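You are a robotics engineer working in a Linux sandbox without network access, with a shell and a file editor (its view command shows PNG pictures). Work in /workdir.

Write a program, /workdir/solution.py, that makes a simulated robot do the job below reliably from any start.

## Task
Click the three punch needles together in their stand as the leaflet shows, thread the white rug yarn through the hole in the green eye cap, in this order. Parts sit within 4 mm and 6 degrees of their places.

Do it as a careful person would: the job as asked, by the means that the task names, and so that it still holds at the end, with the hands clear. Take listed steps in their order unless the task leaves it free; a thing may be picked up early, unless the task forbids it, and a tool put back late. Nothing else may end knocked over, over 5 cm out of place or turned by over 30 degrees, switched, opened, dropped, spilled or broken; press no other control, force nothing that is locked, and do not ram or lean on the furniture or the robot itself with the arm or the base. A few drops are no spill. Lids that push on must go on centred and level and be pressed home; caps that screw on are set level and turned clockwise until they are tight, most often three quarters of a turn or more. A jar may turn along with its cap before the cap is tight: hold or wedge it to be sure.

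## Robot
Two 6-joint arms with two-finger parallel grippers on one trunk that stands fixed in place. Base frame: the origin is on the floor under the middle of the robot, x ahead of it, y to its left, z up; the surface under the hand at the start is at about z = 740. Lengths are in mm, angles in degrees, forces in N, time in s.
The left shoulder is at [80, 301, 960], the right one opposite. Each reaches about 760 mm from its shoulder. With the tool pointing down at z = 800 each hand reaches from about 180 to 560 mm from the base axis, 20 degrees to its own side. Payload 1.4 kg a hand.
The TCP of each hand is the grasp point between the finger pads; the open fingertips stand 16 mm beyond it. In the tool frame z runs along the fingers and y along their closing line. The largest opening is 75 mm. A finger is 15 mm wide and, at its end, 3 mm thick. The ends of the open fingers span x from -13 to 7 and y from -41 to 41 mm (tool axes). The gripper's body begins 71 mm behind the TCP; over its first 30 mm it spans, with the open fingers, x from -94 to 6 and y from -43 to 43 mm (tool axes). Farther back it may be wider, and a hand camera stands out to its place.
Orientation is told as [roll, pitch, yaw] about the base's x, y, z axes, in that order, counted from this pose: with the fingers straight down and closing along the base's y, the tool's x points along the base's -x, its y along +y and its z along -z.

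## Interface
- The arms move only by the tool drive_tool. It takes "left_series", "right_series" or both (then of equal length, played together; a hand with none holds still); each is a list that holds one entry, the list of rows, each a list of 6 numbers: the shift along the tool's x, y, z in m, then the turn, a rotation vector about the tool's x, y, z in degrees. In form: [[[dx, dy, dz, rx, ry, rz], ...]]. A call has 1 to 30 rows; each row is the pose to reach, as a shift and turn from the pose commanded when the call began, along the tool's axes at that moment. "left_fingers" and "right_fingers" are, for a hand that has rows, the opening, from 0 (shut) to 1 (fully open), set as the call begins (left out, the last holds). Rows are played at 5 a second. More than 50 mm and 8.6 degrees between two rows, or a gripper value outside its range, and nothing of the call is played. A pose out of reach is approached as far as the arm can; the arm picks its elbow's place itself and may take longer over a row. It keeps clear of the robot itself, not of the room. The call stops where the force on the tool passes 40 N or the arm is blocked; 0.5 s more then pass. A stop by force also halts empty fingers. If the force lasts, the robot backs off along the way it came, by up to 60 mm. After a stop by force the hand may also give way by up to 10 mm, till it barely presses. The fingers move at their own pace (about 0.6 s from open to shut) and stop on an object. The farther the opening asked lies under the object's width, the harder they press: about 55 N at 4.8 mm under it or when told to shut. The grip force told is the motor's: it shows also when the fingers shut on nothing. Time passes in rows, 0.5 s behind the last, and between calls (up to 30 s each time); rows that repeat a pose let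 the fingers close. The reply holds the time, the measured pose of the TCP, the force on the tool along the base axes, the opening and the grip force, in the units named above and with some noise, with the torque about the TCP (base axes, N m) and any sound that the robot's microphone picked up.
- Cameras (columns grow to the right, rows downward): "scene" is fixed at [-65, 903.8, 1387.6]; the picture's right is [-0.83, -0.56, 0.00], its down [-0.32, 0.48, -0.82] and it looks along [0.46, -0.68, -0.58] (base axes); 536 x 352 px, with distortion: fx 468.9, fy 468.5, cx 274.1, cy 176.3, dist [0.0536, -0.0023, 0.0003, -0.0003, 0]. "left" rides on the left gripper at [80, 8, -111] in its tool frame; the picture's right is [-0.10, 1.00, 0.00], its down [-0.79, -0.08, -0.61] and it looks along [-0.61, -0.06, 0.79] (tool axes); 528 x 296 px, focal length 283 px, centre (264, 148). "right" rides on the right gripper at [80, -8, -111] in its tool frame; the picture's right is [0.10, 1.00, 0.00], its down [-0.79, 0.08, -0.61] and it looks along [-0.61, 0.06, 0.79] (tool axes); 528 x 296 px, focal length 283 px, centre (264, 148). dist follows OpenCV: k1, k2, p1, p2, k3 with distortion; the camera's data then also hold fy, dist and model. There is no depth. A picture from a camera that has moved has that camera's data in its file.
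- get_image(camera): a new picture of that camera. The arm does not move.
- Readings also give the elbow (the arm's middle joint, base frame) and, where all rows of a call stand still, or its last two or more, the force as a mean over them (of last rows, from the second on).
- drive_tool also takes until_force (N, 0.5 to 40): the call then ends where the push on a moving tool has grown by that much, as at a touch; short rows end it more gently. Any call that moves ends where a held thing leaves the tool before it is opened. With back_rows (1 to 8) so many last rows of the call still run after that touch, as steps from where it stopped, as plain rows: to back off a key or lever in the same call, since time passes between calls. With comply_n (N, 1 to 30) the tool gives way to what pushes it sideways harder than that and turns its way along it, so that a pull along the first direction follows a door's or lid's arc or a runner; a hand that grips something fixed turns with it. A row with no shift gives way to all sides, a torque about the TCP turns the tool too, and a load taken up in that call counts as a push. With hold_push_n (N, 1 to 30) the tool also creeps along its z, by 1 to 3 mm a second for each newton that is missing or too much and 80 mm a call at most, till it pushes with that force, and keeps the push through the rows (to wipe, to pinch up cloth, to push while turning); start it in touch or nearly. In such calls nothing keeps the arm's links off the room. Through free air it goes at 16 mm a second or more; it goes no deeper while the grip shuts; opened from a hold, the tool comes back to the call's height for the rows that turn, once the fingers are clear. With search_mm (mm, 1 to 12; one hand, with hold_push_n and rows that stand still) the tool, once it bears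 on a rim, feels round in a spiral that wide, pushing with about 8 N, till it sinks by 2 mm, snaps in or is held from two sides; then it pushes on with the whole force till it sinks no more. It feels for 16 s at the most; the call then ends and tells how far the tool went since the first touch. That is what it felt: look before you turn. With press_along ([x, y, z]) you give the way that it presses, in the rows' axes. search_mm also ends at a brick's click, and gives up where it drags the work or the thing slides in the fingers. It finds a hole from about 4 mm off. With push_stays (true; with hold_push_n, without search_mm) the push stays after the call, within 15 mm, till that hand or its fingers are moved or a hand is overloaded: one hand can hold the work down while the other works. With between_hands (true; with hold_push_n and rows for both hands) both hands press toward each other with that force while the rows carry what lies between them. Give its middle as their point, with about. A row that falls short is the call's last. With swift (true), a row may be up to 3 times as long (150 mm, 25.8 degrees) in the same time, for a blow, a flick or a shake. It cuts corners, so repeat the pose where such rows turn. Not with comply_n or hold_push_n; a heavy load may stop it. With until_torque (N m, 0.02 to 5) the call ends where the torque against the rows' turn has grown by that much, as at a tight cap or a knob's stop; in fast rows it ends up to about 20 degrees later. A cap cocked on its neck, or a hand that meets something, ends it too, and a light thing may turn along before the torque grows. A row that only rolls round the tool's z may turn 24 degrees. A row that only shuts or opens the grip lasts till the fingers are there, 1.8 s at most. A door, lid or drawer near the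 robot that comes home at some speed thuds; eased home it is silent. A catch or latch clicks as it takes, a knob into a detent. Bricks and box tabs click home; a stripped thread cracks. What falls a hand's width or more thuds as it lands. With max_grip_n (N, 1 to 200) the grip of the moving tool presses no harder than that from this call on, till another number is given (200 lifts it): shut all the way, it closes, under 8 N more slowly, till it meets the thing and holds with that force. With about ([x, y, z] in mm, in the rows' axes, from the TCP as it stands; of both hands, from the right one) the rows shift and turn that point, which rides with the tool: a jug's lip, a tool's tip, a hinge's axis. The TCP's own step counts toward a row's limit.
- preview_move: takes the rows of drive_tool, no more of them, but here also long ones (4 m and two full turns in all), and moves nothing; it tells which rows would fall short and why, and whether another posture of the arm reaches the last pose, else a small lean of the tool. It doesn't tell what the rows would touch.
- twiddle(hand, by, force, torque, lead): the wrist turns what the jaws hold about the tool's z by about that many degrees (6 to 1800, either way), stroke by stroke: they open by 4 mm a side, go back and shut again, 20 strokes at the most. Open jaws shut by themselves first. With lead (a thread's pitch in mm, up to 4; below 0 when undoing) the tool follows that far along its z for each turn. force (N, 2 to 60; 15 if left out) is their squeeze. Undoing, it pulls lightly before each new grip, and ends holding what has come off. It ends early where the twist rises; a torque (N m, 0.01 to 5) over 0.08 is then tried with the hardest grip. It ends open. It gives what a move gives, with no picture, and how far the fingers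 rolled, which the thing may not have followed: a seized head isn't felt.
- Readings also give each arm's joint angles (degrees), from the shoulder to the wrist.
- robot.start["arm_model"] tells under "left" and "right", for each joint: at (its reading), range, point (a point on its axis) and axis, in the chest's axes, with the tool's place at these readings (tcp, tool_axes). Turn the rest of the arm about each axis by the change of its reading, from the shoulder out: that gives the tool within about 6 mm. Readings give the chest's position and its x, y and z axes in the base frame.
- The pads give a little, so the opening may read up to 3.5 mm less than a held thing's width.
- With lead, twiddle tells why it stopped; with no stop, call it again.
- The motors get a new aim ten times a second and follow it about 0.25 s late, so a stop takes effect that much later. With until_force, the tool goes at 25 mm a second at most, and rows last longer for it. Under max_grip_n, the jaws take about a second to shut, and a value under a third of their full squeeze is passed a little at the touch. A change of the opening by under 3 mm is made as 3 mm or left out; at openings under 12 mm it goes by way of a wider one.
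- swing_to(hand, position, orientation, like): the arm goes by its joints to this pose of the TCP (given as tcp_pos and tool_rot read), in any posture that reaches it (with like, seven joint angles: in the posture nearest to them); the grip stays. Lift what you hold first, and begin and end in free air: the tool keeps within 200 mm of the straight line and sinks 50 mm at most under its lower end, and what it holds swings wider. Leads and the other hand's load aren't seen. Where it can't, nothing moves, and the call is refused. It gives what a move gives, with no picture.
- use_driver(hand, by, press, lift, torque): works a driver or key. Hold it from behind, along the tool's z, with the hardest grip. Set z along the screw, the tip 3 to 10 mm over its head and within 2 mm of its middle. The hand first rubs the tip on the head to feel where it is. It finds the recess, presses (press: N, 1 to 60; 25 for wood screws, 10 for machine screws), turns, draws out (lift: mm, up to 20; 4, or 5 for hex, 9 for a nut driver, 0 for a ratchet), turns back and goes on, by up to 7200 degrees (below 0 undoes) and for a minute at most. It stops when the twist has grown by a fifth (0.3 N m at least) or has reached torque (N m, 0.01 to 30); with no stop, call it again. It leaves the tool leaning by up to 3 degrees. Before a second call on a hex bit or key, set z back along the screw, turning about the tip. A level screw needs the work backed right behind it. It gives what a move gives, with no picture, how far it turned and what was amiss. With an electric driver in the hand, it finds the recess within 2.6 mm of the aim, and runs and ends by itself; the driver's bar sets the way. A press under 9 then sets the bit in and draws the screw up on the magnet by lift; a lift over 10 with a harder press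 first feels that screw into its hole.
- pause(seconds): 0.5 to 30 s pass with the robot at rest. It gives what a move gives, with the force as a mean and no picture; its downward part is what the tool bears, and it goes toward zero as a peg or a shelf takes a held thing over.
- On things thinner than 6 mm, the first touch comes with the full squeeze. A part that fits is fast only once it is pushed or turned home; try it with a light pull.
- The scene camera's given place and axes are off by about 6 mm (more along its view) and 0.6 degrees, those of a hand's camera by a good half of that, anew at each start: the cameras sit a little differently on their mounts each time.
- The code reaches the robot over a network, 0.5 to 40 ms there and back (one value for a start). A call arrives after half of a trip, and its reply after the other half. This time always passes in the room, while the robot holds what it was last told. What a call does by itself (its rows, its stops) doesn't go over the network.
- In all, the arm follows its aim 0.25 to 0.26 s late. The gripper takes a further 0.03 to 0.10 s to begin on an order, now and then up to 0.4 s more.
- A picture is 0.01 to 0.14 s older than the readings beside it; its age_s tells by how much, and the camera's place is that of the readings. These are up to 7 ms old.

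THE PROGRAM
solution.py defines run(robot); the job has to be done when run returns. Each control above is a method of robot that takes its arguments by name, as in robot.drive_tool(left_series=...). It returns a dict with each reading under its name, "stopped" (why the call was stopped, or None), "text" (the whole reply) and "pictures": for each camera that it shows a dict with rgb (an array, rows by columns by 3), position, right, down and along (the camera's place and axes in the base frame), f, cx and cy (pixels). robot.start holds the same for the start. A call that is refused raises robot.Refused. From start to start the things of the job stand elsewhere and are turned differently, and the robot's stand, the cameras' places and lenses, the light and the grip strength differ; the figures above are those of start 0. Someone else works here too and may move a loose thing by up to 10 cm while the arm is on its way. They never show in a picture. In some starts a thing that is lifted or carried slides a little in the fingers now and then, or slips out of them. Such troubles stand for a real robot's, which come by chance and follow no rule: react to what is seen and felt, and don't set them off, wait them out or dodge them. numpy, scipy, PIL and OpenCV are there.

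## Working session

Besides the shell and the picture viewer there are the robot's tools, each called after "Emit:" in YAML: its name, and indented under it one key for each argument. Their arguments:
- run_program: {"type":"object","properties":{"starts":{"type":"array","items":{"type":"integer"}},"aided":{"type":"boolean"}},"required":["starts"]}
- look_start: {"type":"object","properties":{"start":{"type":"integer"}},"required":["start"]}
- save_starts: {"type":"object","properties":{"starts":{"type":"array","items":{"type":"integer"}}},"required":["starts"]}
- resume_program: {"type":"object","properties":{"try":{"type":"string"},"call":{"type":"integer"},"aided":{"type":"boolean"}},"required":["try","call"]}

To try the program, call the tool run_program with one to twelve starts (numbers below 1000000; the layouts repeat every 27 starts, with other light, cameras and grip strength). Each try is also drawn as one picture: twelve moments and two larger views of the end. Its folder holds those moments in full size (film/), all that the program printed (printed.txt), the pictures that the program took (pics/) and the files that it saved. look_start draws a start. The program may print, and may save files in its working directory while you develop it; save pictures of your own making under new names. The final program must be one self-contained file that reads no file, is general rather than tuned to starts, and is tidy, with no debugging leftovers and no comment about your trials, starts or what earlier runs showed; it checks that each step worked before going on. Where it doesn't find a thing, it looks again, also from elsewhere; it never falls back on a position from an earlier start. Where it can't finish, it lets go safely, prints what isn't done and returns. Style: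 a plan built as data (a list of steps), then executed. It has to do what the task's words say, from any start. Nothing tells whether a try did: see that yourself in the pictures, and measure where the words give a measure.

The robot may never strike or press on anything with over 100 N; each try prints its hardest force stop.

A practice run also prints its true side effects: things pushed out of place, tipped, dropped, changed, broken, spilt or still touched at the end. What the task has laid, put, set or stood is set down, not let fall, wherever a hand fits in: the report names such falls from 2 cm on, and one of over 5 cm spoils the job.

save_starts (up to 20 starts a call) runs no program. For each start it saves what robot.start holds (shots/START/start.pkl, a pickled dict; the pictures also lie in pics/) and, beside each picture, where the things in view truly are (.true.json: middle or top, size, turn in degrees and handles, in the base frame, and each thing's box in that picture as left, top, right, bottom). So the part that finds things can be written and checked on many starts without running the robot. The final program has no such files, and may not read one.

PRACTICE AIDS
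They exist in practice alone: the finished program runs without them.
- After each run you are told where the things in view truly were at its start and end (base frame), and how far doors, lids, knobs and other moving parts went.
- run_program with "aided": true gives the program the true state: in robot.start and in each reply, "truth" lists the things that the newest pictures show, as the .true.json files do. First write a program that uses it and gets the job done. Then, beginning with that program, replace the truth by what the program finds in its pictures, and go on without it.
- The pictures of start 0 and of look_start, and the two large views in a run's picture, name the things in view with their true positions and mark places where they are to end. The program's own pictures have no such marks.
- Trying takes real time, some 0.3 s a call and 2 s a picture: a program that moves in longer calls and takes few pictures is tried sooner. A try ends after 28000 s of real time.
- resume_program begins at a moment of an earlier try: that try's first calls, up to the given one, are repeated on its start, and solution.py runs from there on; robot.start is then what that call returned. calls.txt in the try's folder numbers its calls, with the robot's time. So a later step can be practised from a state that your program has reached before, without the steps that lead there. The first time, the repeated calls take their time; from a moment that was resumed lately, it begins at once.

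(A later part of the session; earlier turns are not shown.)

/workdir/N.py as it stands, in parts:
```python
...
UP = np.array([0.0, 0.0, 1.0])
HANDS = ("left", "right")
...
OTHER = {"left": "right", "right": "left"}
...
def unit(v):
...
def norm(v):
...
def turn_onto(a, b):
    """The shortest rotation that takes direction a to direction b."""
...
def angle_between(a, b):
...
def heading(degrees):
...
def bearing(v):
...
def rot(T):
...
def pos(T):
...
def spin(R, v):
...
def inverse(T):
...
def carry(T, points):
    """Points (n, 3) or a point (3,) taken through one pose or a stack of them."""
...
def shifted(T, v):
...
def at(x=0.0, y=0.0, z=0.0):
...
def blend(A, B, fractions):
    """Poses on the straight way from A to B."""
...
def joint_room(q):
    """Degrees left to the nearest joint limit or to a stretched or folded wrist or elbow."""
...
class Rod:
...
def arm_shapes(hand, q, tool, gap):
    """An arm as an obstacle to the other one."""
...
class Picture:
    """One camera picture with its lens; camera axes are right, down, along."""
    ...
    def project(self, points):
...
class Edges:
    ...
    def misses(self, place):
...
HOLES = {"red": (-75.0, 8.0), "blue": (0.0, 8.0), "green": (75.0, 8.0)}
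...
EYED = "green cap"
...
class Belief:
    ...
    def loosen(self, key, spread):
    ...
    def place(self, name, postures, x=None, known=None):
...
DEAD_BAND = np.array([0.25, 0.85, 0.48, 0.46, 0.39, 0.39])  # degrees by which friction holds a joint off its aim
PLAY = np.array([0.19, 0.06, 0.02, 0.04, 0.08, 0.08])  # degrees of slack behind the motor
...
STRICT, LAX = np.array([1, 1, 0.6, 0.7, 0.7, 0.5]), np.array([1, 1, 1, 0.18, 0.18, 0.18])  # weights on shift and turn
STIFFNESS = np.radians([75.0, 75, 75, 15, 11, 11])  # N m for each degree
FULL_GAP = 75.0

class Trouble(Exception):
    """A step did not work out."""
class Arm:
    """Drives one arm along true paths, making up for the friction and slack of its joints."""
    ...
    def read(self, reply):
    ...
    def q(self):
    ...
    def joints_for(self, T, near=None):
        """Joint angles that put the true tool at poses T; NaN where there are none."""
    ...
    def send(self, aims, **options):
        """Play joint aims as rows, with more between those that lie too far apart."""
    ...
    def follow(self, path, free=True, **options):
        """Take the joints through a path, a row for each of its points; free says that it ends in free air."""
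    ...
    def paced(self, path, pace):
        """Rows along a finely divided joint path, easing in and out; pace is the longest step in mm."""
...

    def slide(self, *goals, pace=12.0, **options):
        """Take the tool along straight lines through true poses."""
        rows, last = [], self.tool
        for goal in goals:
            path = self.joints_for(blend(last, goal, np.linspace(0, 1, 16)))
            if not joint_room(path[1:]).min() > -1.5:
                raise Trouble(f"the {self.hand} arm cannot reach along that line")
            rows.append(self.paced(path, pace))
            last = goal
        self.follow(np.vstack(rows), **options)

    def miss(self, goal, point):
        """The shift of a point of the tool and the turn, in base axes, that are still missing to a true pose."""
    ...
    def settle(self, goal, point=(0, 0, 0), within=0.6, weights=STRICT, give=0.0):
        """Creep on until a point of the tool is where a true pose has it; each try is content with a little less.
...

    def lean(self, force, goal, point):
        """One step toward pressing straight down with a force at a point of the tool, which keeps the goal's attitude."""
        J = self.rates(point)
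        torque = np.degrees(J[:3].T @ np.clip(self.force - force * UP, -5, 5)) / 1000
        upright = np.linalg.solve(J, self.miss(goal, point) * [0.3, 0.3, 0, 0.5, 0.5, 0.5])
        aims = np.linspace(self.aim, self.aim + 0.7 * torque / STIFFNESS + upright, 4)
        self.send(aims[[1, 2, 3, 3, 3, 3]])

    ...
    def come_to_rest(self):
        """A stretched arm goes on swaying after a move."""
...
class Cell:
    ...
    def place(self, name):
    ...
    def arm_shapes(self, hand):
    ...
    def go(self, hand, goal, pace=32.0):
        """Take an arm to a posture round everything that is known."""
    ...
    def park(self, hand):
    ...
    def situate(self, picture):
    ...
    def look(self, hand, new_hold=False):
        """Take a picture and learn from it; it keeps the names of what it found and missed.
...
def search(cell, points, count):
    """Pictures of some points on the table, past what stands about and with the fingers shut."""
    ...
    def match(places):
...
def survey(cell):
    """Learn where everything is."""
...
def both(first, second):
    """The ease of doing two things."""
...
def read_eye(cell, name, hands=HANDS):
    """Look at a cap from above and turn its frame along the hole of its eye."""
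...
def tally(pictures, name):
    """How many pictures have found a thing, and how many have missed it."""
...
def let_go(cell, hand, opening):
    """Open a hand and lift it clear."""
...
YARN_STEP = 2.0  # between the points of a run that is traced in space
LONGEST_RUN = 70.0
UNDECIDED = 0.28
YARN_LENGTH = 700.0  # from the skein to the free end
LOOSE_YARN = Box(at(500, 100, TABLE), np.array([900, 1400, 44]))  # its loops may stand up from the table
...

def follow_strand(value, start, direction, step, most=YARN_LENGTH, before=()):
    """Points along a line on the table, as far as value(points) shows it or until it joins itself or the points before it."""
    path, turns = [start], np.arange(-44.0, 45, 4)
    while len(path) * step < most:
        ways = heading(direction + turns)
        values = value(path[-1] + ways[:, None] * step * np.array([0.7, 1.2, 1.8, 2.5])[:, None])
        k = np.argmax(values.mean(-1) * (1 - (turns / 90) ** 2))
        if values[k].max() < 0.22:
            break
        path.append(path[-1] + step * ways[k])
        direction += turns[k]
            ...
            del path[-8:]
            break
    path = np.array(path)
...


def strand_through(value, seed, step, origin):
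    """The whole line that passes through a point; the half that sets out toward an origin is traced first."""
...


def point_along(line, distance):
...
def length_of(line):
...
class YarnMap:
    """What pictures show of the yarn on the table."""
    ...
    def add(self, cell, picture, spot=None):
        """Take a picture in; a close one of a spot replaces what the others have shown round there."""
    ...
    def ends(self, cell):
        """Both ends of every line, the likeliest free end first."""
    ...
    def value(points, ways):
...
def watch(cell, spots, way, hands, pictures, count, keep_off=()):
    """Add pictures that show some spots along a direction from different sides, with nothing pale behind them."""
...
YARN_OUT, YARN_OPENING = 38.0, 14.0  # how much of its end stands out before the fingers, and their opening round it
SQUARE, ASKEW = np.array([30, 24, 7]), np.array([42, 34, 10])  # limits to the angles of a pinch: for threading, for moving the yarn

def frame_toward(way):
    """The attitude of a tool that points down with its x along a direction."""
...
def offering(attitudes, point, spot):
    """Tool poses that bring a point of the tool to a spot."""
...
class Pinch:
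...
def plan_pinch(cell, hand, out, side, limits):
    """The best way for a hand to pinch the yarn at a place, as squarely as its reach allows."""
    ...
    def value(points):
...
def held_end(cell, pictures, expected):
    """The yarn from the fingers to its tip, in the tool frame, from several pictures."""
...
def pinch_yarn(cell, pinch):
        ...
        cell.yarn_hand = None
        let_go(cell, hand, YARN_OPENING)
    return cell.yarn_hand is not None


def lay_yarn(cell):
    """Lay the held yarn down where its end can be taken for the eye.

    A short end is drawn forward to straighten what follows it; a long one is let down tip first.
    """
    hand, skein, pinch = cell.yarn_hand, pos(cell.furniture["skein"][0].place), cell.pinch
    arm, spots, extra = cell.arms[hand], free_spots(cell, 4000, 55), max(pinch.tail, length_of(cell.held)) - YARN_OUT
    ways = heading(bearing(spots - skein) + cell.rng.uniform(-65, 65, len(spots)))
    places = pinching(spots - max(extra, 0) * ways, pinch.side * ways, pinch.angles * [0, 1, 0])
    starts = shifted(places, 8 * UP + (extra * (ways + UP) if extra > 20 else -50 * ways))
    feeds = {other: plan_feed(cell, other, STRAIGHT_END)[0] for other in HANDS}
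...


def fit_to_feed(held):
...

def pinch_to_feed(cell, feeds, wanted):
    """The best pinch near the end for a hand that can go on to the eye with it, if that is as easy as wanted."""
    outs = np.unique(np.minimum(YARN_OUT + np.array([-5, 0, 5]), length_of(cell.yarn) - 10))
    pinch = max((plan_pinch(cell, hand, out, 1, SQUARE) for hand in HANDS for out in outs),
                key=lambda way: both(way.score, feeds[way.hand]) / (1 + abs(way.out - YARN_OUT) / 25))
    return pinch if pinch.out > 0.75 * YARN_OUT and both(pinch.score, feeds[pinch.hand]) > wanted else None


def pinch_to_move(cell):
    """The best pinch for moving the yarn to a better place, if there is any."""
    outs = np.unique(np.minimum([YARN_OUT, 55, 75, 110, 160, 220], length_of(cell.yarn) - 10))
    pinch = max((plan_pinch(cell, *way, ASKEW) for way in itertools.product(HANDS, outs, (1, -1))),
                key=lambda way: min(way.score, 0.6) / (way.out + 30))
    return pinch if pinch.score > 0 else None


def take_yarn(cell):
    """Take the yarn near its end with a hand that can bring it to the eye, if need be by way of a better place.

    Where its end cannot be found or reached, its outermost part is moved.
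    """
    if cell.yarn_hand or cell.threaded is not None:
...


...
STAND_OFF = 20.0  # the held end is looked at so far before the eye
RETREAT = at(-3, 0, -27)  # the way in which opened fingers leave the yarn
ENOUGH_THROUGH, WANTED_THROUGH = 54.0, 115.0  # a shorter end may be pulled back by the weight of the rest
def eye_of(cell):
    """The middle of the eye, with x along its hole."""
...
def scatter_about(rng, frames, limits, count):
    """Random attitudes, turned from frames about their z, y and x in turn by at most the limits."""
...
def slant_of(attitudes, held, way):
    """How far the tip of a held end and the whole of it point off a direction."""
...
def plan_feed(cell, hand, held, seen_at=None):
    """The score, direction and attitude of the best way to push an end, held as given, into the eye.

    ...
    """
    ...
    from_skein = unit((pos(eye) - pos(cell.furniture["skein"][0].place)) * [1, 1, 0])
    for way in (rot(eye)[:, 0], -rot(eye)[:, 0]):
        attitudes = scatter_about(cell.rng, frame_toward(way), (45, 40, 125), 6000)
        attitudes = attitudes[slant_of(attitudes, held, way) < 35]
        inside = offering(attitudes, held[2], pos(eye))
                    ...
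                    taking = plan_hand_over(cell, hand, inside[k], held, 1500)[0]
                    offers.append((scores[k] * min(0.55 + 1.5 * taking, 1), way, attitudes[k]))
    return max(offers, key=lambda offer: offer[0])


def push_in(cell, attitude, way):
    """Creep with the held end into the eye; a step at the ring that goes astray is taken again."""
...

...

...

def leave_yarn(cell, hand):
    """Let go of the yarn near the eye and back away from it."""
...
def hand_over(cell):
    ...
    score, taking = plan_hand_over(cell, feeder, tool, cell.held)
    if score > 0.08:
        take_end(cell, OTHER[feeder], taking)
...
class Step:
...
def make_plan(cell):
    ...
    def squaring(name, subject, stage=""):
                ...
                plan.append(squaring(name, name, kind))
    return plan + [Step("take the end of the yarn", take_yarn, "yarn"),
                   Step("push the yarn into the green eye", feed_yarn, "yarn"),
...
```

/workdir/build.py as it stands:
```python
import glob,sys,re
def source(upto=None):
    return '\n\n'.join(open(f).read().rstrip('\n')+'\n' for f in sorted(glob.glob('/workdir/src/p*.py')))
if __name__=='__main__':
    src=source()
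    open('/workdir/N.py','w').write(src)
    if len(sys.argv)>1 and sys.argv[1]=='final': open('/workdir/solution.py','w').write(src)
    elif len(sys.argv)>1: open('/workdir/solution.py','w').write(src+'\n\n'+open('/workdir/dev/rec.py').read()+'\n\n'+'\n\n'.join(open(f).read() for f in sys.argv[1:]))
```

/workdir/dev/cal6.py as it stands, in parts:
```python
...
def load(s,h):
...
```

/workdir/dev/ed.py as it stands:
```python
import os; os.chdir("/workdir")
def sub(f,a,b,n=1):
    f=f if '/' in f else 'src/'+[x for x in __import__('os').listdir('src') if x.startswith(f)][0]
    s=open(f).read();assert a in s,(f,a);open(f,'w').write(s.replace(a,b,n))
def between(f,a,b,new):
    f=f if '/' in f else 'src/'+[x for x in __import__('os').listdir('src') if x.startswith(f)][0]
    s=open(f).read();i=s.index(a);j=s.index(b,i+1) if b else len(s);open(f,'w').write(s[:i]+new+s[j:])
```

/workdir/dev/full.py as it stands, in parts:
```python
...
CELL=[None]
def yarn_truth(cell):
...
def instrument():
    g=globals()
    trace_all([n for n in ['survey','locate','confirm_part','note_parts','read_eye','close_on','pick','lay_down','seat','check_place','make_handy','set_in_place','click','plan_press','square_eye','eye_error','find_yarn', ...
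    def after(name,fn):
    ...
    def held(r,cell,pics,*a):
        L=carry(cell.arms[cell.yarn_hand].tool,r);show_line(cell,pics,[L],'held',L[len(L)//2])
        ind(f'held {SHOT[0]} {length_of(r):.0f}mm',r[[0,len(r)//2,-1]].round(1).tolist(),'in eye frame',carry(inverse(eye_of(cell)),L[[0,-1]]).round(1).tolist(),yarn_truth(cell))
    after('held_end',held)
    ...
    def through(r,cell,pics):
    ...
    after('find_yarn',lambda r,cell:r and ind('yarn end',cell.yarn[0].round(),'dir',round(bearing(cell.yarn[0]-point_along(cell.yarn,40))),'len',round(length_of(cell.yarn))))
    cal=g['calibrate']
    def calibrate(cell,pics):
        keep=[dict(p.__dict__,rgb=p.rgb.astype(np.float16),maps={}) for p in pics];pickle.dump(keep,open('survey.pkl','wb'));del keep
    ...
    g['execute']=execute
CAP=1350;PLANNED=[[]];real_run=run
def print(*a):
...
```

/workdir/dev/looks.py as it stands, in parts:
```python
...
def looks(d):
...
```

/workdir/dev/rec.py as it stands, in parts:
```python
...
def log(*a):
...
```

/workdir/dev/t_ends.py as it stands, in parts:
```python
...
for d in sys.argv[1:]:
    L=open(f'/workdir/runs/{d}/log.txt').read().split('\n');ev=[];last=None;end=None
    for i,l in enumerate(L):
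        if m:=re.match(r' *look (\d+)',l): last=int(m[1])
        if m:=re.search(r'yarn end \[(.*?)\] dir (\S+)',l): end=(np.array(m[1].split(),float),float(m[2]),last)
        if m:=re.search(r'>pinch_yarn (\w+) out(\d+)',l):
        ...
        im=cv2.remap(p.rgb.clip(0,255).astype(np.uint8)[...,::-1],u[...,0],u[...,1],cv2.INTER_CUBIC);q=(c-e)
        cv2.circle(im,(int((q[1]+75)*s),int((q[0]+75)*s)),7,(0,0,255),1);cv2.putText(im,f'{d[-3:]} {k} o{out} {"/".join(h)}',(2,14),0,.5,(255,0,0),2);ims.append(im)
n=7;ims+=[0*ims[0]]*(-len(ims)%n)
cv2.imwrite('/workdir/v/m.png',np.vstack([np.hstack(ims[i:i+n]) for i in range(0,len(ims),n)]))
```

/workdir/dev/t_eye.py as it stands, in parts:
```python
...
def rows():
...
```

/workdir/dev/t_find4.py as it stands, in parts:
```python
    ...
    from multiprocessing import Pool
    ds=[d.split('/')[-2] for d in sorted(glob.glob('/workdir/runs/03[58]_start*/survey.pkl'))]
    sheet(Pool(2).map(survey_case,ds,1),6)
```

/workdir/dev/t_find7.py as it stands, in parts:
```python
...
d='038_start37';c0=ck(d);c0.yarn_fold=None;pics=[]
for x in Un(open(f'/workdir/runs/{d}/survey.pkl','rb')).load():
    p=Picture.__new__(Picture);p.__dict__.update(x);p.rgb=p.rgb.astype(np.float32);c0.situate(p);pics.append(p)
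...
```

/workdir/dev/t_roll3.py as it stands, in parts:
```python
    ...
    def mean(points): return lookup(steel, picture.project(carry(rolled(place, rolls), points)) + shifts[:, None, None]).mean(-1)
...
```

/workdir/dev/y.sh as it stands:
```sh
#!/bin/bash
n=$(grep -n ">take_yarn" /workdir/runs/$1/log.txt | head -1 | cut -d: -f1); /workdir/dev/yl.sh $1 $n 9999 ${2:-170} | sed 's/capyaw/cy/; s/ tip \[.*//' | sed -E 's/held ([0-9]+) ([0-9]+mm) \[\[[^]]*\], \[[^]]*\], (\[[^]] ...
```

```bash
cd /workdir && cat > /tmp/e1.py <<'EOF'
import sys;sys.path.insert(0,'/workdir/dev')
from ed import *
sub('p6','''    def lean(self, force''','''    def run_up(self, goal, point, shift, within=0.9):
        """Come to a true pose by a shift, with every joint taut.

        The same run errs the same way, so it is corrected and made again until a point of the tool ends where it should.
        """
        first, last = self.joints_for(shifted(goal, np.array([[-1], [0]]) * shift))
        if not joint_room(np.array([first, last])).min() > -1.5:
            raise Trouble(f"the {self.hand} arm cannot reach along that line")
        way = np.where(last < first, -1, 1)
        first, lead = last - way * np.maximum(np.abs(last - first), 0.3), way * (DEAD_BAND + PLAY)
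        for _ in range(4):
            self.follow(np.linspace(self.q, first, 4)[1:], free=False)
            self.send(lead + first + np.array([[0], [0.15], [0.4], [0.65], [0.87], [1], [1]]) * (last - first))
            self.come_to_rest()
            if norm(self.miss(goal, point)[:3]) < within:
                break
            lead += 0.9 * (last - self.q)

    def run_on(self, shift):
        """Go on from such a run by a shift, with the joints as taut as they are."""
        path = self.joints_for(shifted(self.tool, np.array([[0.12], [0.3], [0.5], [0.7], [0.88], [1], [1]]) * shift))
        if not joint_room(path).min() > -1.5:
            raise Trouble(f"the {self.hand} arm cannot reach along that line")
        self.send(self.aim + path - self.q)

    def lean(self, force''')
# one reach check for all
sub('p6','''            path = self.joints_for(blend(last, goal, np.linspace(0, 1, 16)))
            if not joint_room(path[1:]).min() > -1.5:
                raise Trouble(f"the {self.hand} arm cannot reach along that line")
            rows.append(self.paced(path, pace))
''','''            rows.append(self.paced(self.line(last, goal, np.linspace(0, 1, 16)), pace))
''')
sub('p6','''    def slide(self, *goals''','''    def line(self, begin, end, fractions):
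        """Joint angles along a straight line between true poses."""
        path = self.joints_for(blend(begin, end, np.array(fractions)))
        if np.isnan(path).any() or joint_room(path[1:]).min() < -1.5:
            raise Trouble(f"the {self.hand} arm cannot reach along that line")
        return path

    def slide(self, *goals''')
sub('p6','''        first, last = self.joints_for(shifted(goal, np.array([[-1], [0]]) * shift))
        if not joint_room(np.array([first, last])).min() > -1.5:
            raise Trouble(f"the {self.hand} arm cannot reach along that line")
''','''        first, last = self.line(shifted(goal, -shift), goal, (0, 1))
''')
sub('p6','''            self.send(lead + first + np.array([[0], [0.15], [0.4], [0.65], [0.87], [1], [1]]) * (last - first))
''','''            self.send(lead + first + np.outer(GENTLY, last - first))
''')
sub('p6','''        path = self.joints_for(shifted(self.tool, np.array([[0.12], [0.3], [0.5], [0.7], [0.88], [1], [1]]) * shift))
        if not joint_room(path).min() > -1.5:
            raise Trouble(f"the {self.hand} arm cannot reach along that line")
        self.send(self.aim + path - self.q)
''','''        self.send(self.aim + self.line(self.tool, shifted(self.tool, shift), GENTLY[1:]) - self.q)
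''')
sub('p6','FULL_GAP = 75.0','GENTLY = (0, 0.12, 0.3, 0.5, 0.7, 0.88, 1, 1)  # the shares of a short run at its rows\nFULL_GAP = 75.0')

between('pc','def push_in(','def leave_yarn(','''def watch_end(cell, way):
    """The held end as it stands before or in the eye, and whether the eye is where it is believed to be."""
    hand, length = cell.yarn_hand, cell.pinch.tail
    arm, spots = cell.arms[hand], cell.held[[3, len(cell.held) // 2, -1]]
    inside = offering(rot(arm.tool), cell.held[2], pos(eye_of(cell)))
    keep_off, pictures = arm_shapes(hand, arm.joints_for(inside), inside, 0), [cell.look(hand)]
    for count in (2, 1, 1):
        pictures = watch(cell, carry(arm.tool, spots), way, (OTHER[hand],), pictures, count, keep_off)
        if abs(length_of(line := held_end(cell, pictures, length)) - length) < 7:
            break
    found, missed = tally(pictures, EYED)
    if found <= 2 * missed:
        cell.belief.loosen(EYED, (3, 3, 0, 2, 2, 0))
    return line, found > 2 * missed


def renew_end(cell, way):
    """Learn the shape of the held end before the eye anew; tells whether it can be pushed in."""
    seen, _ = watch_end(cell, way)
    if fit_to_feed(seen):
        cell.held = seen
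    return fit_to_feed(seen)


def passes_eye(cell, line, way, depth):
    """Whether a line in the frame of the feeding tool passes through the hole by a depth."""
    ahead = carry(cell.arms[cell.yarn_hand].tool, line) - pos(eye_of(cell))
    return ahead[-1] @ way > depth and norm(ahead - 0.2 * depth * way).min() < 5


def enter_eye(cell, attitude, way):
    """Bring the tip close before the ring and, once it is seen to be well aimed, just through; tells whether it is.

    So short a push hardly bends an end that misses.
    """
    arm = cell.arms[cell.yarn_hand]
    for within in (2, 2.5, 3, 4):
        along = unit(way + unit(spin(attitude, cell.held[-1] - cell.held[-5])))
        arm.run_up(offering(attitude, cell.held[-1], pos(eye_of(cell)) + UP - 6 * along), cell.held[-1], 10 * along)
        if not renew_end(cell, way):
            break
        missing = pos(eye_of(cell)) + UP - carry(arm.tool, cell.held[-1])
        if norm(np.cross(missing, along)) < within:
            arm.run_on(missing + 6.5 * along)
            return passes_eye(cell, watch_end(cell, way)[0], way, 2.5)
    return False


def push_in(cell, attitude, way):
    """Push an end that has entered the eye on as far as the fingers can go; tells whether it is seen to be through."""
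    arm, eye = cell.arms[cell.yarn_hand], pos(eye_of(cell)) + UP
    first, *points = point_along(cell.held[::-1], np.linspace(14, length_of(cell.held[3:]), 3))
    arm.run_on(eye - carry(arm.tool, first))
    for point in points:
        arm.settle(offering(attitude, point, eye), point, 2.2, (STRICT + LAX) / 2)
    seen, steady = watch_end(cell, way)
    if steady and passes_eye(cell, seen, way, 0.4 * length_of(cell.held)):
        cell.threaded, cell.held = way, seen
    return cell.threaded is not None


def feed_yarn(cell):
    """Push the held end through the eye."""
    if cell.threaded is not None:
        return
    hand = cell.yarn_hand
    arm, watcher, way, attitude = cell.arms[hand], OTHER[hand], None, None

    def waiting():
        return offering(attitude, cell.held[-1], pos(eye_of(cell)) - STAND_OFF * way)

    for attempt in range(FEEDS):
        if way is None or slant_of(attitude, cell.held, way) > 35:
            _, way, attitude = plan_feed(cell, hand, cell.held, None if way is None else attitude)
            if way is None:
                break
            cell.park(watcher)
            cell.go(hand, arm.joints_for(shifted(waiting(), 15 * UP)), 20.0)
        cell.look(hand)
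        arm.slide(waiting())
        if not renew_end(cell, way):
            if attempt >= 2:
                break
            way = None
        elif slant_of(attitude, cell.held, way) <= 35:
            if enter_eye(cell, attitude, way) and push_in(cell, attitude, way):
                return
            arm.slide(waiting(), pace=5)
            way = None if attempt % 2 and read_eye(cell, EYED, (watcher,)) else way
    cell.park(watcher)
    lay_yarn(cell)
    raise Trouble("the yarn does not go into the eye")


''')
sub('pc','RETREAT = at(-3','FEEDS = 8  # tries at the eye with one hold\nRETREAT = at(-3')
sub('pc','''    for way in (rot(eye)[:, 0], -rot(eye)[:, 0]):
        attitudes = scatter_about(cell.rng, frame_toward(way), (45, 40, 125), 6000)
''','''    straighten = turn_onto(unit(held[-1] - held[0]) + unit(held[-1] - held[-5]), heading(0))
    for way in (rot(eye)[:, 0], -rot(eye)[:, 0]):
        attitudes = scatter_about(cell.rng, frame_toward(way), (38, 38, 125), 6000) @ straighten
''')
sub('pc','min(0.55 + 1.5 * taking, 1)','min(0.3 + 3 * taking, 1)')
sub('pc','if score > 0.08:','if score > 0.03:')
EOF
python3 /tmp/e1.py; sed -n '/^def blend/,/^def /p;/^def joint_room/,$p;/^def unit/,/^def /p;/^def turn(/,/^def /p' src/p1*; grep -n "plan_feed\|feed " runs/041_*/log.txt | awk '{print $2,$3,$4}' | sort | uniq -c | sort -k3,3 -k4,4n | awk '{printf "%s:%s:%s ",$3,$4,$1}'
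```

```text
def unit(v):
    v = np.asarray(v, float)
    return v / np.maximum(np.linalg.norm(v, axis=-1, keepdims=True), 1e-12)


def norm(v):
def turn(rotvec):
    """Rotation matrices of rotation vectors in degrees."""
    v = np.radians(rotvec)
    angle = norm(v)[..., None, None] + 1e-12
    K = np.cross(np.eye(3), v[..., None, :]) / angle
    return np.eye(3) + np.sin(angle) * K + (1 - np.cos(angle)) * (K @ K)


def turn_of(R):
def blend(A, B, fractions):
    """Poses on the straight way from A to B."""
    f = np.asarray(fractions, float)[:, None]
    return pose(rot(A) @ turn(f * turn_of(rot(A).T @ rot(B))), pos(A) + f * (pos(B) - pos(A)))


def told_rotation(roll_pitch_yaw):
def joint_room(q):
    """Degrees left to the nearest joint limit or to a stretched or folded wrist or elbow."""
    low = np.maximum(JOINT_LOW, [-110, -60, 27, -88, 8, -118])
    high = np.minimum(JOINT_HIGH, [110, 118, 170, 88, 172, 118])
    return np.nan_to_num(np.minimum((q - low) * [1, 1, 0.5, 1, 1, 1], high - q).min(-1), nan=-99.0)
left:0.0:1 left:0.01:1 left:0.03:1 left:0.04:1 left:0.1:2 left:0.11:1 left:0.12:1 left:0.17:2 left:0.18:2 left:0.19:2 left:0.2:2 left:0.21:1 left:0.22:2 left:0.23:2 left:0.24:4 left:0.25:1 left:0.26:5 left:0.27:1 left:0.28:2 left:0.31:2 left:0.33:1 left:0.38:1 left:0.39:1 left:0.41:1 left:0.42:1 left:0.43:1 left:0.44:1 left:0.46:1 left:0.48:3 left:0.5:3 left:0.52:1 left:0.53:1 left:0.55:1 left:0.59:1 left:0.64:1 left:0.65:2 left:0.66:1 left:0.67:1 left:0.68:3 left:0.69:3 left:0.7:5 left:0.71:2 left:0.73:1 left:0.81:1 left:0.88:1 right:0.0:2 right:0:9 right:0.03:1 right:0.04:2 right:0.06:1 right:0.11:1 right:0.12:2 right:0.13:1 right:0.17:1 right:0.19:1 right:0.2:1 right:0.22:1 right:0.23:4 right:0.24:4 right:0.25:1 right:0.26:2 right:0.27:2 right:0.28:4 right:0.29:1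 right:0.3:1 right:0.31:1 right:0.34:5 right:0.35:5 right:0.36:1 right:0.37:4 right:0.38:1 right:0.46:1 right:0.5:1 right:0.53:2 right:0.56:1 right:0.59:1 right:0.6:1 right:0.63:1 right:0.68:1 right:0.71:5 right:0.72:2 right:0.73:6 right:0.74:1 right:0.75:3 right:0.76:1 right:0.77:1 right:0.78:2 right:0.79:1 right:0.85:3 right:0.89:2 right:0.94:1 right:0.95:1 right:0.99:2 
```

```bash
cd /workdir && cat > /tmp/e2.py <<'EOF'
import sys;sys.path.insert(0,'/workdir/dev')
from ed import *
between('pb','def follow_strand(','def strand_through(','''def past_kink(value, path, step, before):
    """A path that ends at a sharp bend of a line, carried on round that bend; None where the line ends there."""
    ways = heading(np.arange(0.0, 360, 10))
    probes = np.array(path[-3:])[:, None, None] + ways[:, None] * np.arange(5.0, 14, 2)[:, None]
    fresh = norm(probes[..., None, :] - [*before, *path]).min(-1) > 3.5
    fits = np.sort(value(probes) * fresh)[..., :3].mean(-1)
    corner, k = np.unravel_index(fits.argmax(), fits.shape)
    if fits.max() > KINK:
        return path[:len(path) - 2 + corner] + [path[corner - 3] + distance * ways[k] for distance in np.arange(step, 7, step)]
    return None


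def follow_strand(value, start, direction, step, most=YARN_LENGTH, before=()):
    """Points along a line on the table, as far as value(points) shows it or until it joins itself or the points before it."""
    path, turns = [start], np.arange(-44.0, 45, 4)
    while len(path) * step < most:
        ways = heading(direction + turns)
        values = value(path[-1] + ways[:, None] * step * np.array([0.7, 1.2, 1.8, 2.5])[:, None])
        k = np.argmax(values.mean(-1) * (1 - (turns / 90) ** 2))
        if values[k].max() > 0.22:
            path.append(path[-1] + step * ways[k])
        elif len(path) > 3 and (longer := past_kink(value, path, step, before)):
            path = longer
        else:
            break
        direction = bearing(path[-1] - path[-2])
        if len(path) > 12 and norm(np.array(path[-8:])[:, None] - [*before, *path[:-12]]).min(-1).max() < 0.8 * step:
            del path[-8:]
            break
    path = np.array(path)
    return path[:1 + max([0, *np.flatnonzero(value(path) > 0.22)])]


''')
sub('pb','UNDECIDED = 0.28','UNDECIDED = 0.28\nKINK = 0.35')
EOF
python3 /tmp/e2.py; python3 build.py; cat dev/looks.py; cat > dev/t_kink.py <<'EOF'
from looks import *
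import re,N
def case(d):
    ims=[]
    L=open(f'/workdir/runs/{d}/log.txt').read().split('\n');ev=[];last=None
    for i,l in enumerate(L):
        if m:=re.match(r' *look (\d+)',l): last=int(m[1])
        if m:=re.search(r'yarn end \[(.*?)\] dir (\S+)',l): ev.append((np.array(m[1].split(),float),float(m[2]),last))
    want={e[2] for e in ev};LK={k:(c,p) for k,n,c,p,T in looks(d) if k in want}
    for e,dr,k in ev:
        cell,p=LK[k];s=230/150;g=np.stack(np.meshgrid(np.arange(230),np.arange(230)),-1)/s-75
        c=e-15*heading(dr);P=c+np.dstack([-g[...,1],-g[...,0],0*g[...,0]]);u=p.project(P).astype(np.float32)
        im=cv2.remap(p.rgb.clip(0,255).astype(np.uint8)[...,::-1],u[...,0],u[...,1],cv2.INTER_CUBIC)
        cell.yarn_fold=None;M=YarnMap(cell);M.add(cell,p,e);tips=[]
        px=lambda v:(int(((c-v)[1]+75)*s),int(((c-v)[0]+75)*s))
        for th,col,r in ((9,(255,0,0),9),(0.35,(0,0,255),6)):
            N.KINK=th;E=[x for x in M.ends(cell) if x.close and x.bare>.75]
            tips.append(E[0].line[0] if E else np.zeros(3))
            if E:
                cv2.circle(im,px(E[0].line[0]),r,col,1)
                if th<1:
                    for v in E[0].line[2::2]: cv2.circle(im,px(v),1,col,-1)
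        cv2.putText(im,f'{d[-3:]} {k}',(2,14),0,.5,(255,0,0),2);ims.append((norm(tips[0]-tips[1])>3,im))
    return ims
from multiprocessing import Pool
R=sum(Pool(2).map(case,sys.argv[1:],1),[]);print(len(R),sum(a for a,_ in R))
ims=[im for a,im in R if a][:42]
n=7;ims+=[0*ims[0]]*(-len(ims)%n)
cv2.imwrite('/workdir/v/m.png',np.vstack([np.hstack(ims[i:i+n]) for i in range(0,len(ims),n)]))
EOF
cd dev; export OMP_NUM_THREADS=1 OPENBLAS_NUM_THREADS=1; time timeout 500 python3 t_kink.py $(cd ../runs; ls -d 04[01]_start*)
```

```text
from load import *
import N
class Un(pickle.Unpickler):
    def persistent_load(self,k): return None if k=='robot' else getattr(N,k[6:])
class FakeArm: pass
def looks(d):
    f=open(f'/workdir/runs/{d}/looks.pkl','rb')
    while True:
        try: k,n,B,p,furn,gaps,T=Un(f).load()
        except EOFError: return
        for h in HANDS:
            if (h,'stretch') not in B.slots: B.renew((h,'stretch'),*ARM_ERRORS['stretch'][::-1])
        cell=Cell.__new__(Cell);cell.belief=B;cell.furniture=furn;cell.arms={};cell.yarn_fold=None;cell.rng=np.random.default_rng(0)
        for h in HANDS:
            a=FakeArm();a.q=p.postures[h];a.gap=gaps[h];a.tool=B.tool(h,a.q);cell.arms[h]=a
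        p.rgb=p.rgb.astype(np.float32);p.after=p.place;cell.situate(p)
        yield k,n,cell,p,{t['name']:t for t in T or []}
def crop(p,point,half=22,scale=5,pts=None,col=(0,255,255)):
    u=np.round(p.project(point)).astype(int);im=cv2.copyMakeBorder(p.rgb.clip(0,255).astype(np.uint8)[...,::-1],200,200,200,200,0)
    im=cv2.resize(im[u[1]+200-half:u[1]+200+half,u[0]+200-half:u[0]+200+half],None,fx=scale,fy=scale,interpolation=cv2.INTER_CUBIC)
    if pts is not None:
        for v in p.project(pts): cv2.circle(im,tuple(int(x) for x in np.round((v-u+half+.5)*scale-.5)),1,col,-1)
    return im
74 15
real	0m42.729s
user	1m16.807s
sys	0m3.684s
```

View /workdir/v/m.png

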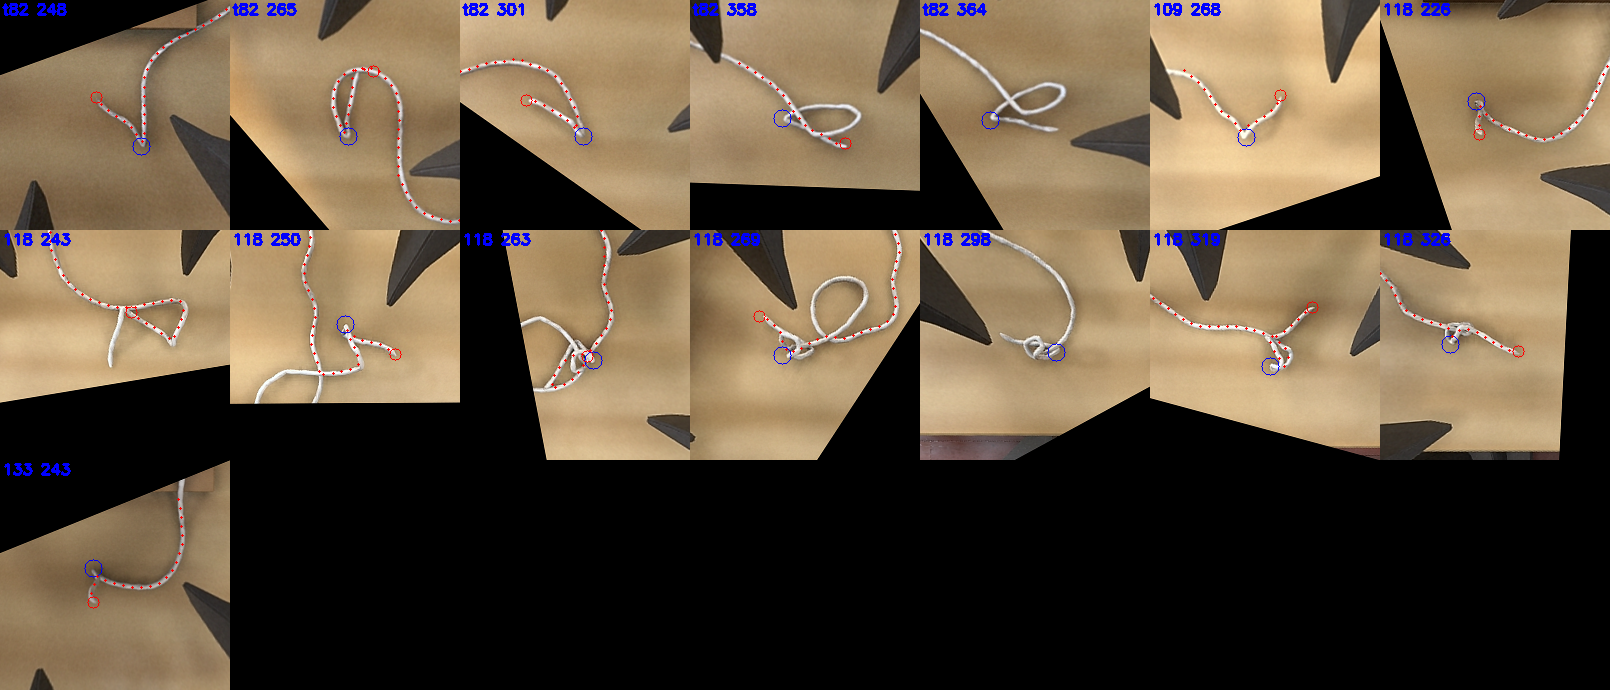

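```bash
cd /workdir/dev; cat > t_kink2.py <<'EOF'
from t_find3 import *
import N
def case(d):
    c=ck(d);c.yarn_fold=None;pics=[]
    for x in Un(open(f'/workdir/runs/{d}/survey.pkl','rb')).load():
        p=Picture.__new__(Picture);p.__dict__.update(x);p.rgb=p.rgb.astype(np.float32);c.situate(p);pics.append(p)
    M=YarnMap(c,pics);out=[]
    for th in (9,.35):
        N.KINK=th;t=time.time();E=M.ends(c);out.append([(e.line[0,:2].round().astype(int).tolist(),round(length_of(e.line)),round(float(e.merit),1)) for e in E[:2]]+[round(time.time()-t,1)])
    return d,out
import time
from multiprocessing import Pool
ds=[d.split('/')[-2] for d in sorted(glob.glob('/workdir/runs/03[58]_start*/survey.pkl')+glob.glob('/workdir/runs/04[01]_start*/survey.pkl'))]
for d,(a,b) in Pool(2).map(case,ds,1):
    if norm(np.subtract(a[0][0],b[0][0]))>8: print(d,a,b)
print(len(ds),a[-1],b[-1])
EOF
export OMP_NUM_THREADS=1 OPENBLAS_NUM_THREADS=1; time timeout 550 python3 t_kink2.py
```

```text
041_start118 [([620, -322], 447, 6.5), ([663, -277], 108, 3.4), 0.0] [([663, -277], 504, 7.2), ([680, -350], 504, 0.3), 0.1]
48 0.1 0.1
real	6m20.472s
user	12m17.773s
sys	0m5.980s
```

```bash
cd /workdir && cat > /tmp/e3.py <<'EOF'
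import sys;sys.path.insert(0,'/workdir/dev')
from ed import *
sub('pb','KINK = 0.35\n','');sub('pb','fits.max() > KINK','fits.max() > 0.35')
sub('pc','np.array([30, 24, 7])','np.array([22, 12, 5])')
sub('pc','''        let_go(cell, hand, YARN_OPENING)
    return cell.yarn_hand is not None
''','''        let_go(cell, hand, YARN_OPENING)
    elif pinch.angles[1] < -8:  # the end then tips up and looks longer than it is
        cell.held = cell.held[:1 + int(pinch.tail / YARN_STEP)]
    elif pinch.tail < 60:
        pinch.tail = length_of(cell.held)
    return cell.yarn_hand is not None
''')
sub('pc','max(pinch.tail, length_of(cell.held)) - YARN_OUT','pinch.tail - YARN_OUT')
sub('pc','if extra > 20 else','if extra > 29 else')
between('pc','def pinch_to_feed(','def take_yarn(','''def pinch_to_feed(cell, feeds, wanted):
    """The best pinch of a straight end for a hand that can go on to the eye with it, if that is as easy as wanted."""
    def worth(way):
        tip, near, front, back = point_along(cell.yarn, [0, 8, way.out, way.out + 6])
        crooked = norm(angle_between(front - back, np.array([tip - near, tip - front])))
        return both(way.score, feeds[way.hand]) / (1 + ((way.out - YARN_OUT) / 10) ** 2 + (crooked / 45) ** 2)

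    outs = np.unique(np.minimum(YARN_OUT + np.arange(-10, 5, 3.5), length_of(cell.yarn) - 10))
    pinch = max((plan_pinch(cell, hand, out, 1, SQUARE) for hand in HANDS for out in outs), key=worth)
    return pinch if pinch.out > 0.7 * YARN_OUT and both(pinch.score, feeds[pinch.hand]) > wanted else None


def pinch_to_move(cell):
    """The best pinch for moving the yarn to a better place, if there is any; it spares the end itself if it can."""
    outs = np.unique(np.minimum([30, YARN_OUT, 52, 75, 110, 160, 220], length_of(cell.yarn) - 10))
    pinch = max((plan_pinch(cell, *way, ASKEW) for way in itertools.product(HANDS, outs, (1, -1))),
                key=lambda way: min(way.score, 0.6) / (abs(way.out - 52) + 25 + 25 * (way.out > 60)))
    return pinch if pinch.score > 0 else None


''')
sub('pd','''    return plan + [Step("take the end''','''    return plan + [squaring(EYED, "yarn"),
                   Step("take the end''')
sub('dev/full.py',"'get_at','push_in']","'get_at','push_in','enter_eye']")
sub('dev/full.py',"carry(inverse(eye_of(cell)),L[[0,-1]]).round(1).tolist(),yarn_truth(cell))","carry(inverse(eye_of(cell)),L[[0,-1]]).round(1).tolist(),yarn_truth(cell),'eye',*tally(pics,EYED))")
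sub('dev/full.py',"    cal=g['calibrate']\n","""    ru,ro=Arm.run_up,Arm.run_on
    def where(arm):
        cell=CELL[0];return carry(inverse(eye_of(cell))@arm.tool,cell.held[-1]).round(1)
    def run_up(arm,goal,point,shift):
        n=arm.robot.n;ru(arm,goal,point,shift);ind('run_up calls',arm.robot.n-n,'miss',arm.miss(goal,point)[:3].round(1),'tip',where(arm),'q',arm.q.round())
    def run_on(arm,shift):
        p=CELL[0].held[-1];goal=shifted(arm.tool,shift);ro(arm,shift);ind('run_on',round(norm(shift)),'miss',arm.miss(goal,p)[:3].round(1),'tip',where(arm))
    Arm.run_up,Arm.run_on=run_up,run_on
    if GREEN:
        mp,ee,dry=g['make_plan'],g['enter_eye'],[2]
        def fake(cell):
            S=cell.place('stand');cell.furniture['virtual']=[Rod(carry(S,[*HOLES[c],0]),carry(S,[*HOLES[c],112]),13) for c in ('red','blue')]
        def make_plan(cell):
            P=[s for s in mp(cell) if not any(w in s.words for w in ('red','blue','handy'))]
            k=[s.action is take_yarn for s in P].index(True);del P[k-1];P.insert(k-1,Step('fake',fake));return P
        def enter_eye(cell,*a):
            r=ee(cell,*a);ind('ENTERED',r)
            if r and dry[0]: dry[0]-=1;return False
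            return r
        g['make_plan'],g['enter_eye']=make_plan,enter_eye
    cal=g['calibrate']
""")
sub('dev/full.py',"CAP=1350;","GREEN=True;CAP=760;")
EOF
python3 /tmp/e3.py; python3 build.py; cat dev/smoke.py
```

```text
from t_pinches import *
import t_shove,N,copy
for k,n,c0,P,T in looks('037_start26'): break
def send(a,aims,**o):
    a.aim=aims[-1].copy();a.motor=a.aim-np.clip(a.aim-a.motor,-DEAD_BAND,DEAD_BAND);a.force=np.zeros(3);a.snaps+=1
    for k,v in o.items():
        if k.endswith('fingers'): a.gap=v*75 if v or a.grip is None else a.grip.width
def snap(c,h):
    p=copy.copy(P);p.camera=h;p.maps={};p.gap,p.postures=c.arms[h].gap,c.postures;c.situate(p);return p
def look(c,h,new_hold=False):
    p=snap(c,h);p.found={n:0 for n in c.known()};p.missed=[];return p
Arm.send=send;Cell.look=look
fy=N.find_yarn
N.find_yarn=lambda c:True;N.locate=lambda c,n:None;N.read_eye=lambda *a:True
le=N.level_end;N.level_end=lambda c,p:(le(c,p),STRAIGHT_END)[1];he=N.held_end;N.held_end=lambda c,p,e:(he(c,p,e),STRAIGHT_END)[1]
te=N.through_eye;CNT=[0]
def through(c,p):
    te(c,p);CNT[0]+=1;e=pos(eye_of(c));return [e+np.arange(0,36+30*(CNT[0]>1),2)[:,None]*c.threaded,e-np.arange(0,60,2)[:,None]*unit(c.threaded+UP)]
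N.through_eye=through
def prep(c):
    c.__dict__.update(block_home=pos(c.furniture["point block"][0].place),clicked=set(),yarn_hand=None,threaded=None,held=None,stand_misses=0,yarn_fold=None,rng=np.random.default_rng(0))
    c.yarn_map=YarnMap(c)
    for a in c.arms.values(): a.aim=a.motor.copy();a.grip=None;a.bumps=[];a.slack=np.zeros(6);a.force=np.zeros(3);a.opening=a.gap;a.snaps=0
    return c
if __name__=='__main__':
    c=prep(done_cell(int(sys.argv[1])));t=time.time()
    take_yarn(c);print(c.pinch,time.time()-t)
    lay_yarn(c);print(c.yarn[0],time.time()-t)
    take_yarn(c);print(c.pinch,time.time()-t)
    feed_yarn(c);print(c.threaded,time.time()-t)
    draw_yarn(c);print(c.threaded,time.time()-t)
    check_yarn(c);recover(c)
    try: print(fy(c),time.time()-t);c.yarn_map.outermost(c)
    except Trouble as e: print(e)
```

```bash
cd /workdir/dev; export OMP_NUM_THREADS=1 OPENBLAS_NUM_THREADS=1; time timeout 200 python3 smoke.py 2 2>&1 | tail -20; cd ..; python3 build.py dev/trace.py dev/full.py; python3 -c "import solution"
```

```text
Pinch(hand='right', out=np.float64(38.5), side=1, angles=array([-16.5 ,  -1.43,   1.96]), score=np.float64(0.780537837466987), leash=np.float64(463.04999999999995), tail=np.float64(36.0)) 3.9097859859466553
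[ 343.58 -176.79  741.5 ] 5.937786340713501
Pinch(hand='right', out=np.float64(38.5), side=1, angles=array([0., 0., 0.]), score=np.float64(1.0), leash=np.float64(463.04999999999995), tail=np.float64(36.0)) 9.680055856704712
[-1.    0.02 -0.  ] 28.841761112213135
[-1.    0.02 -0.  ] 44.12126874923706
True 58.70155191421509
real	0m59.502s
user	0m57.593s
sys	0m0.984s
```

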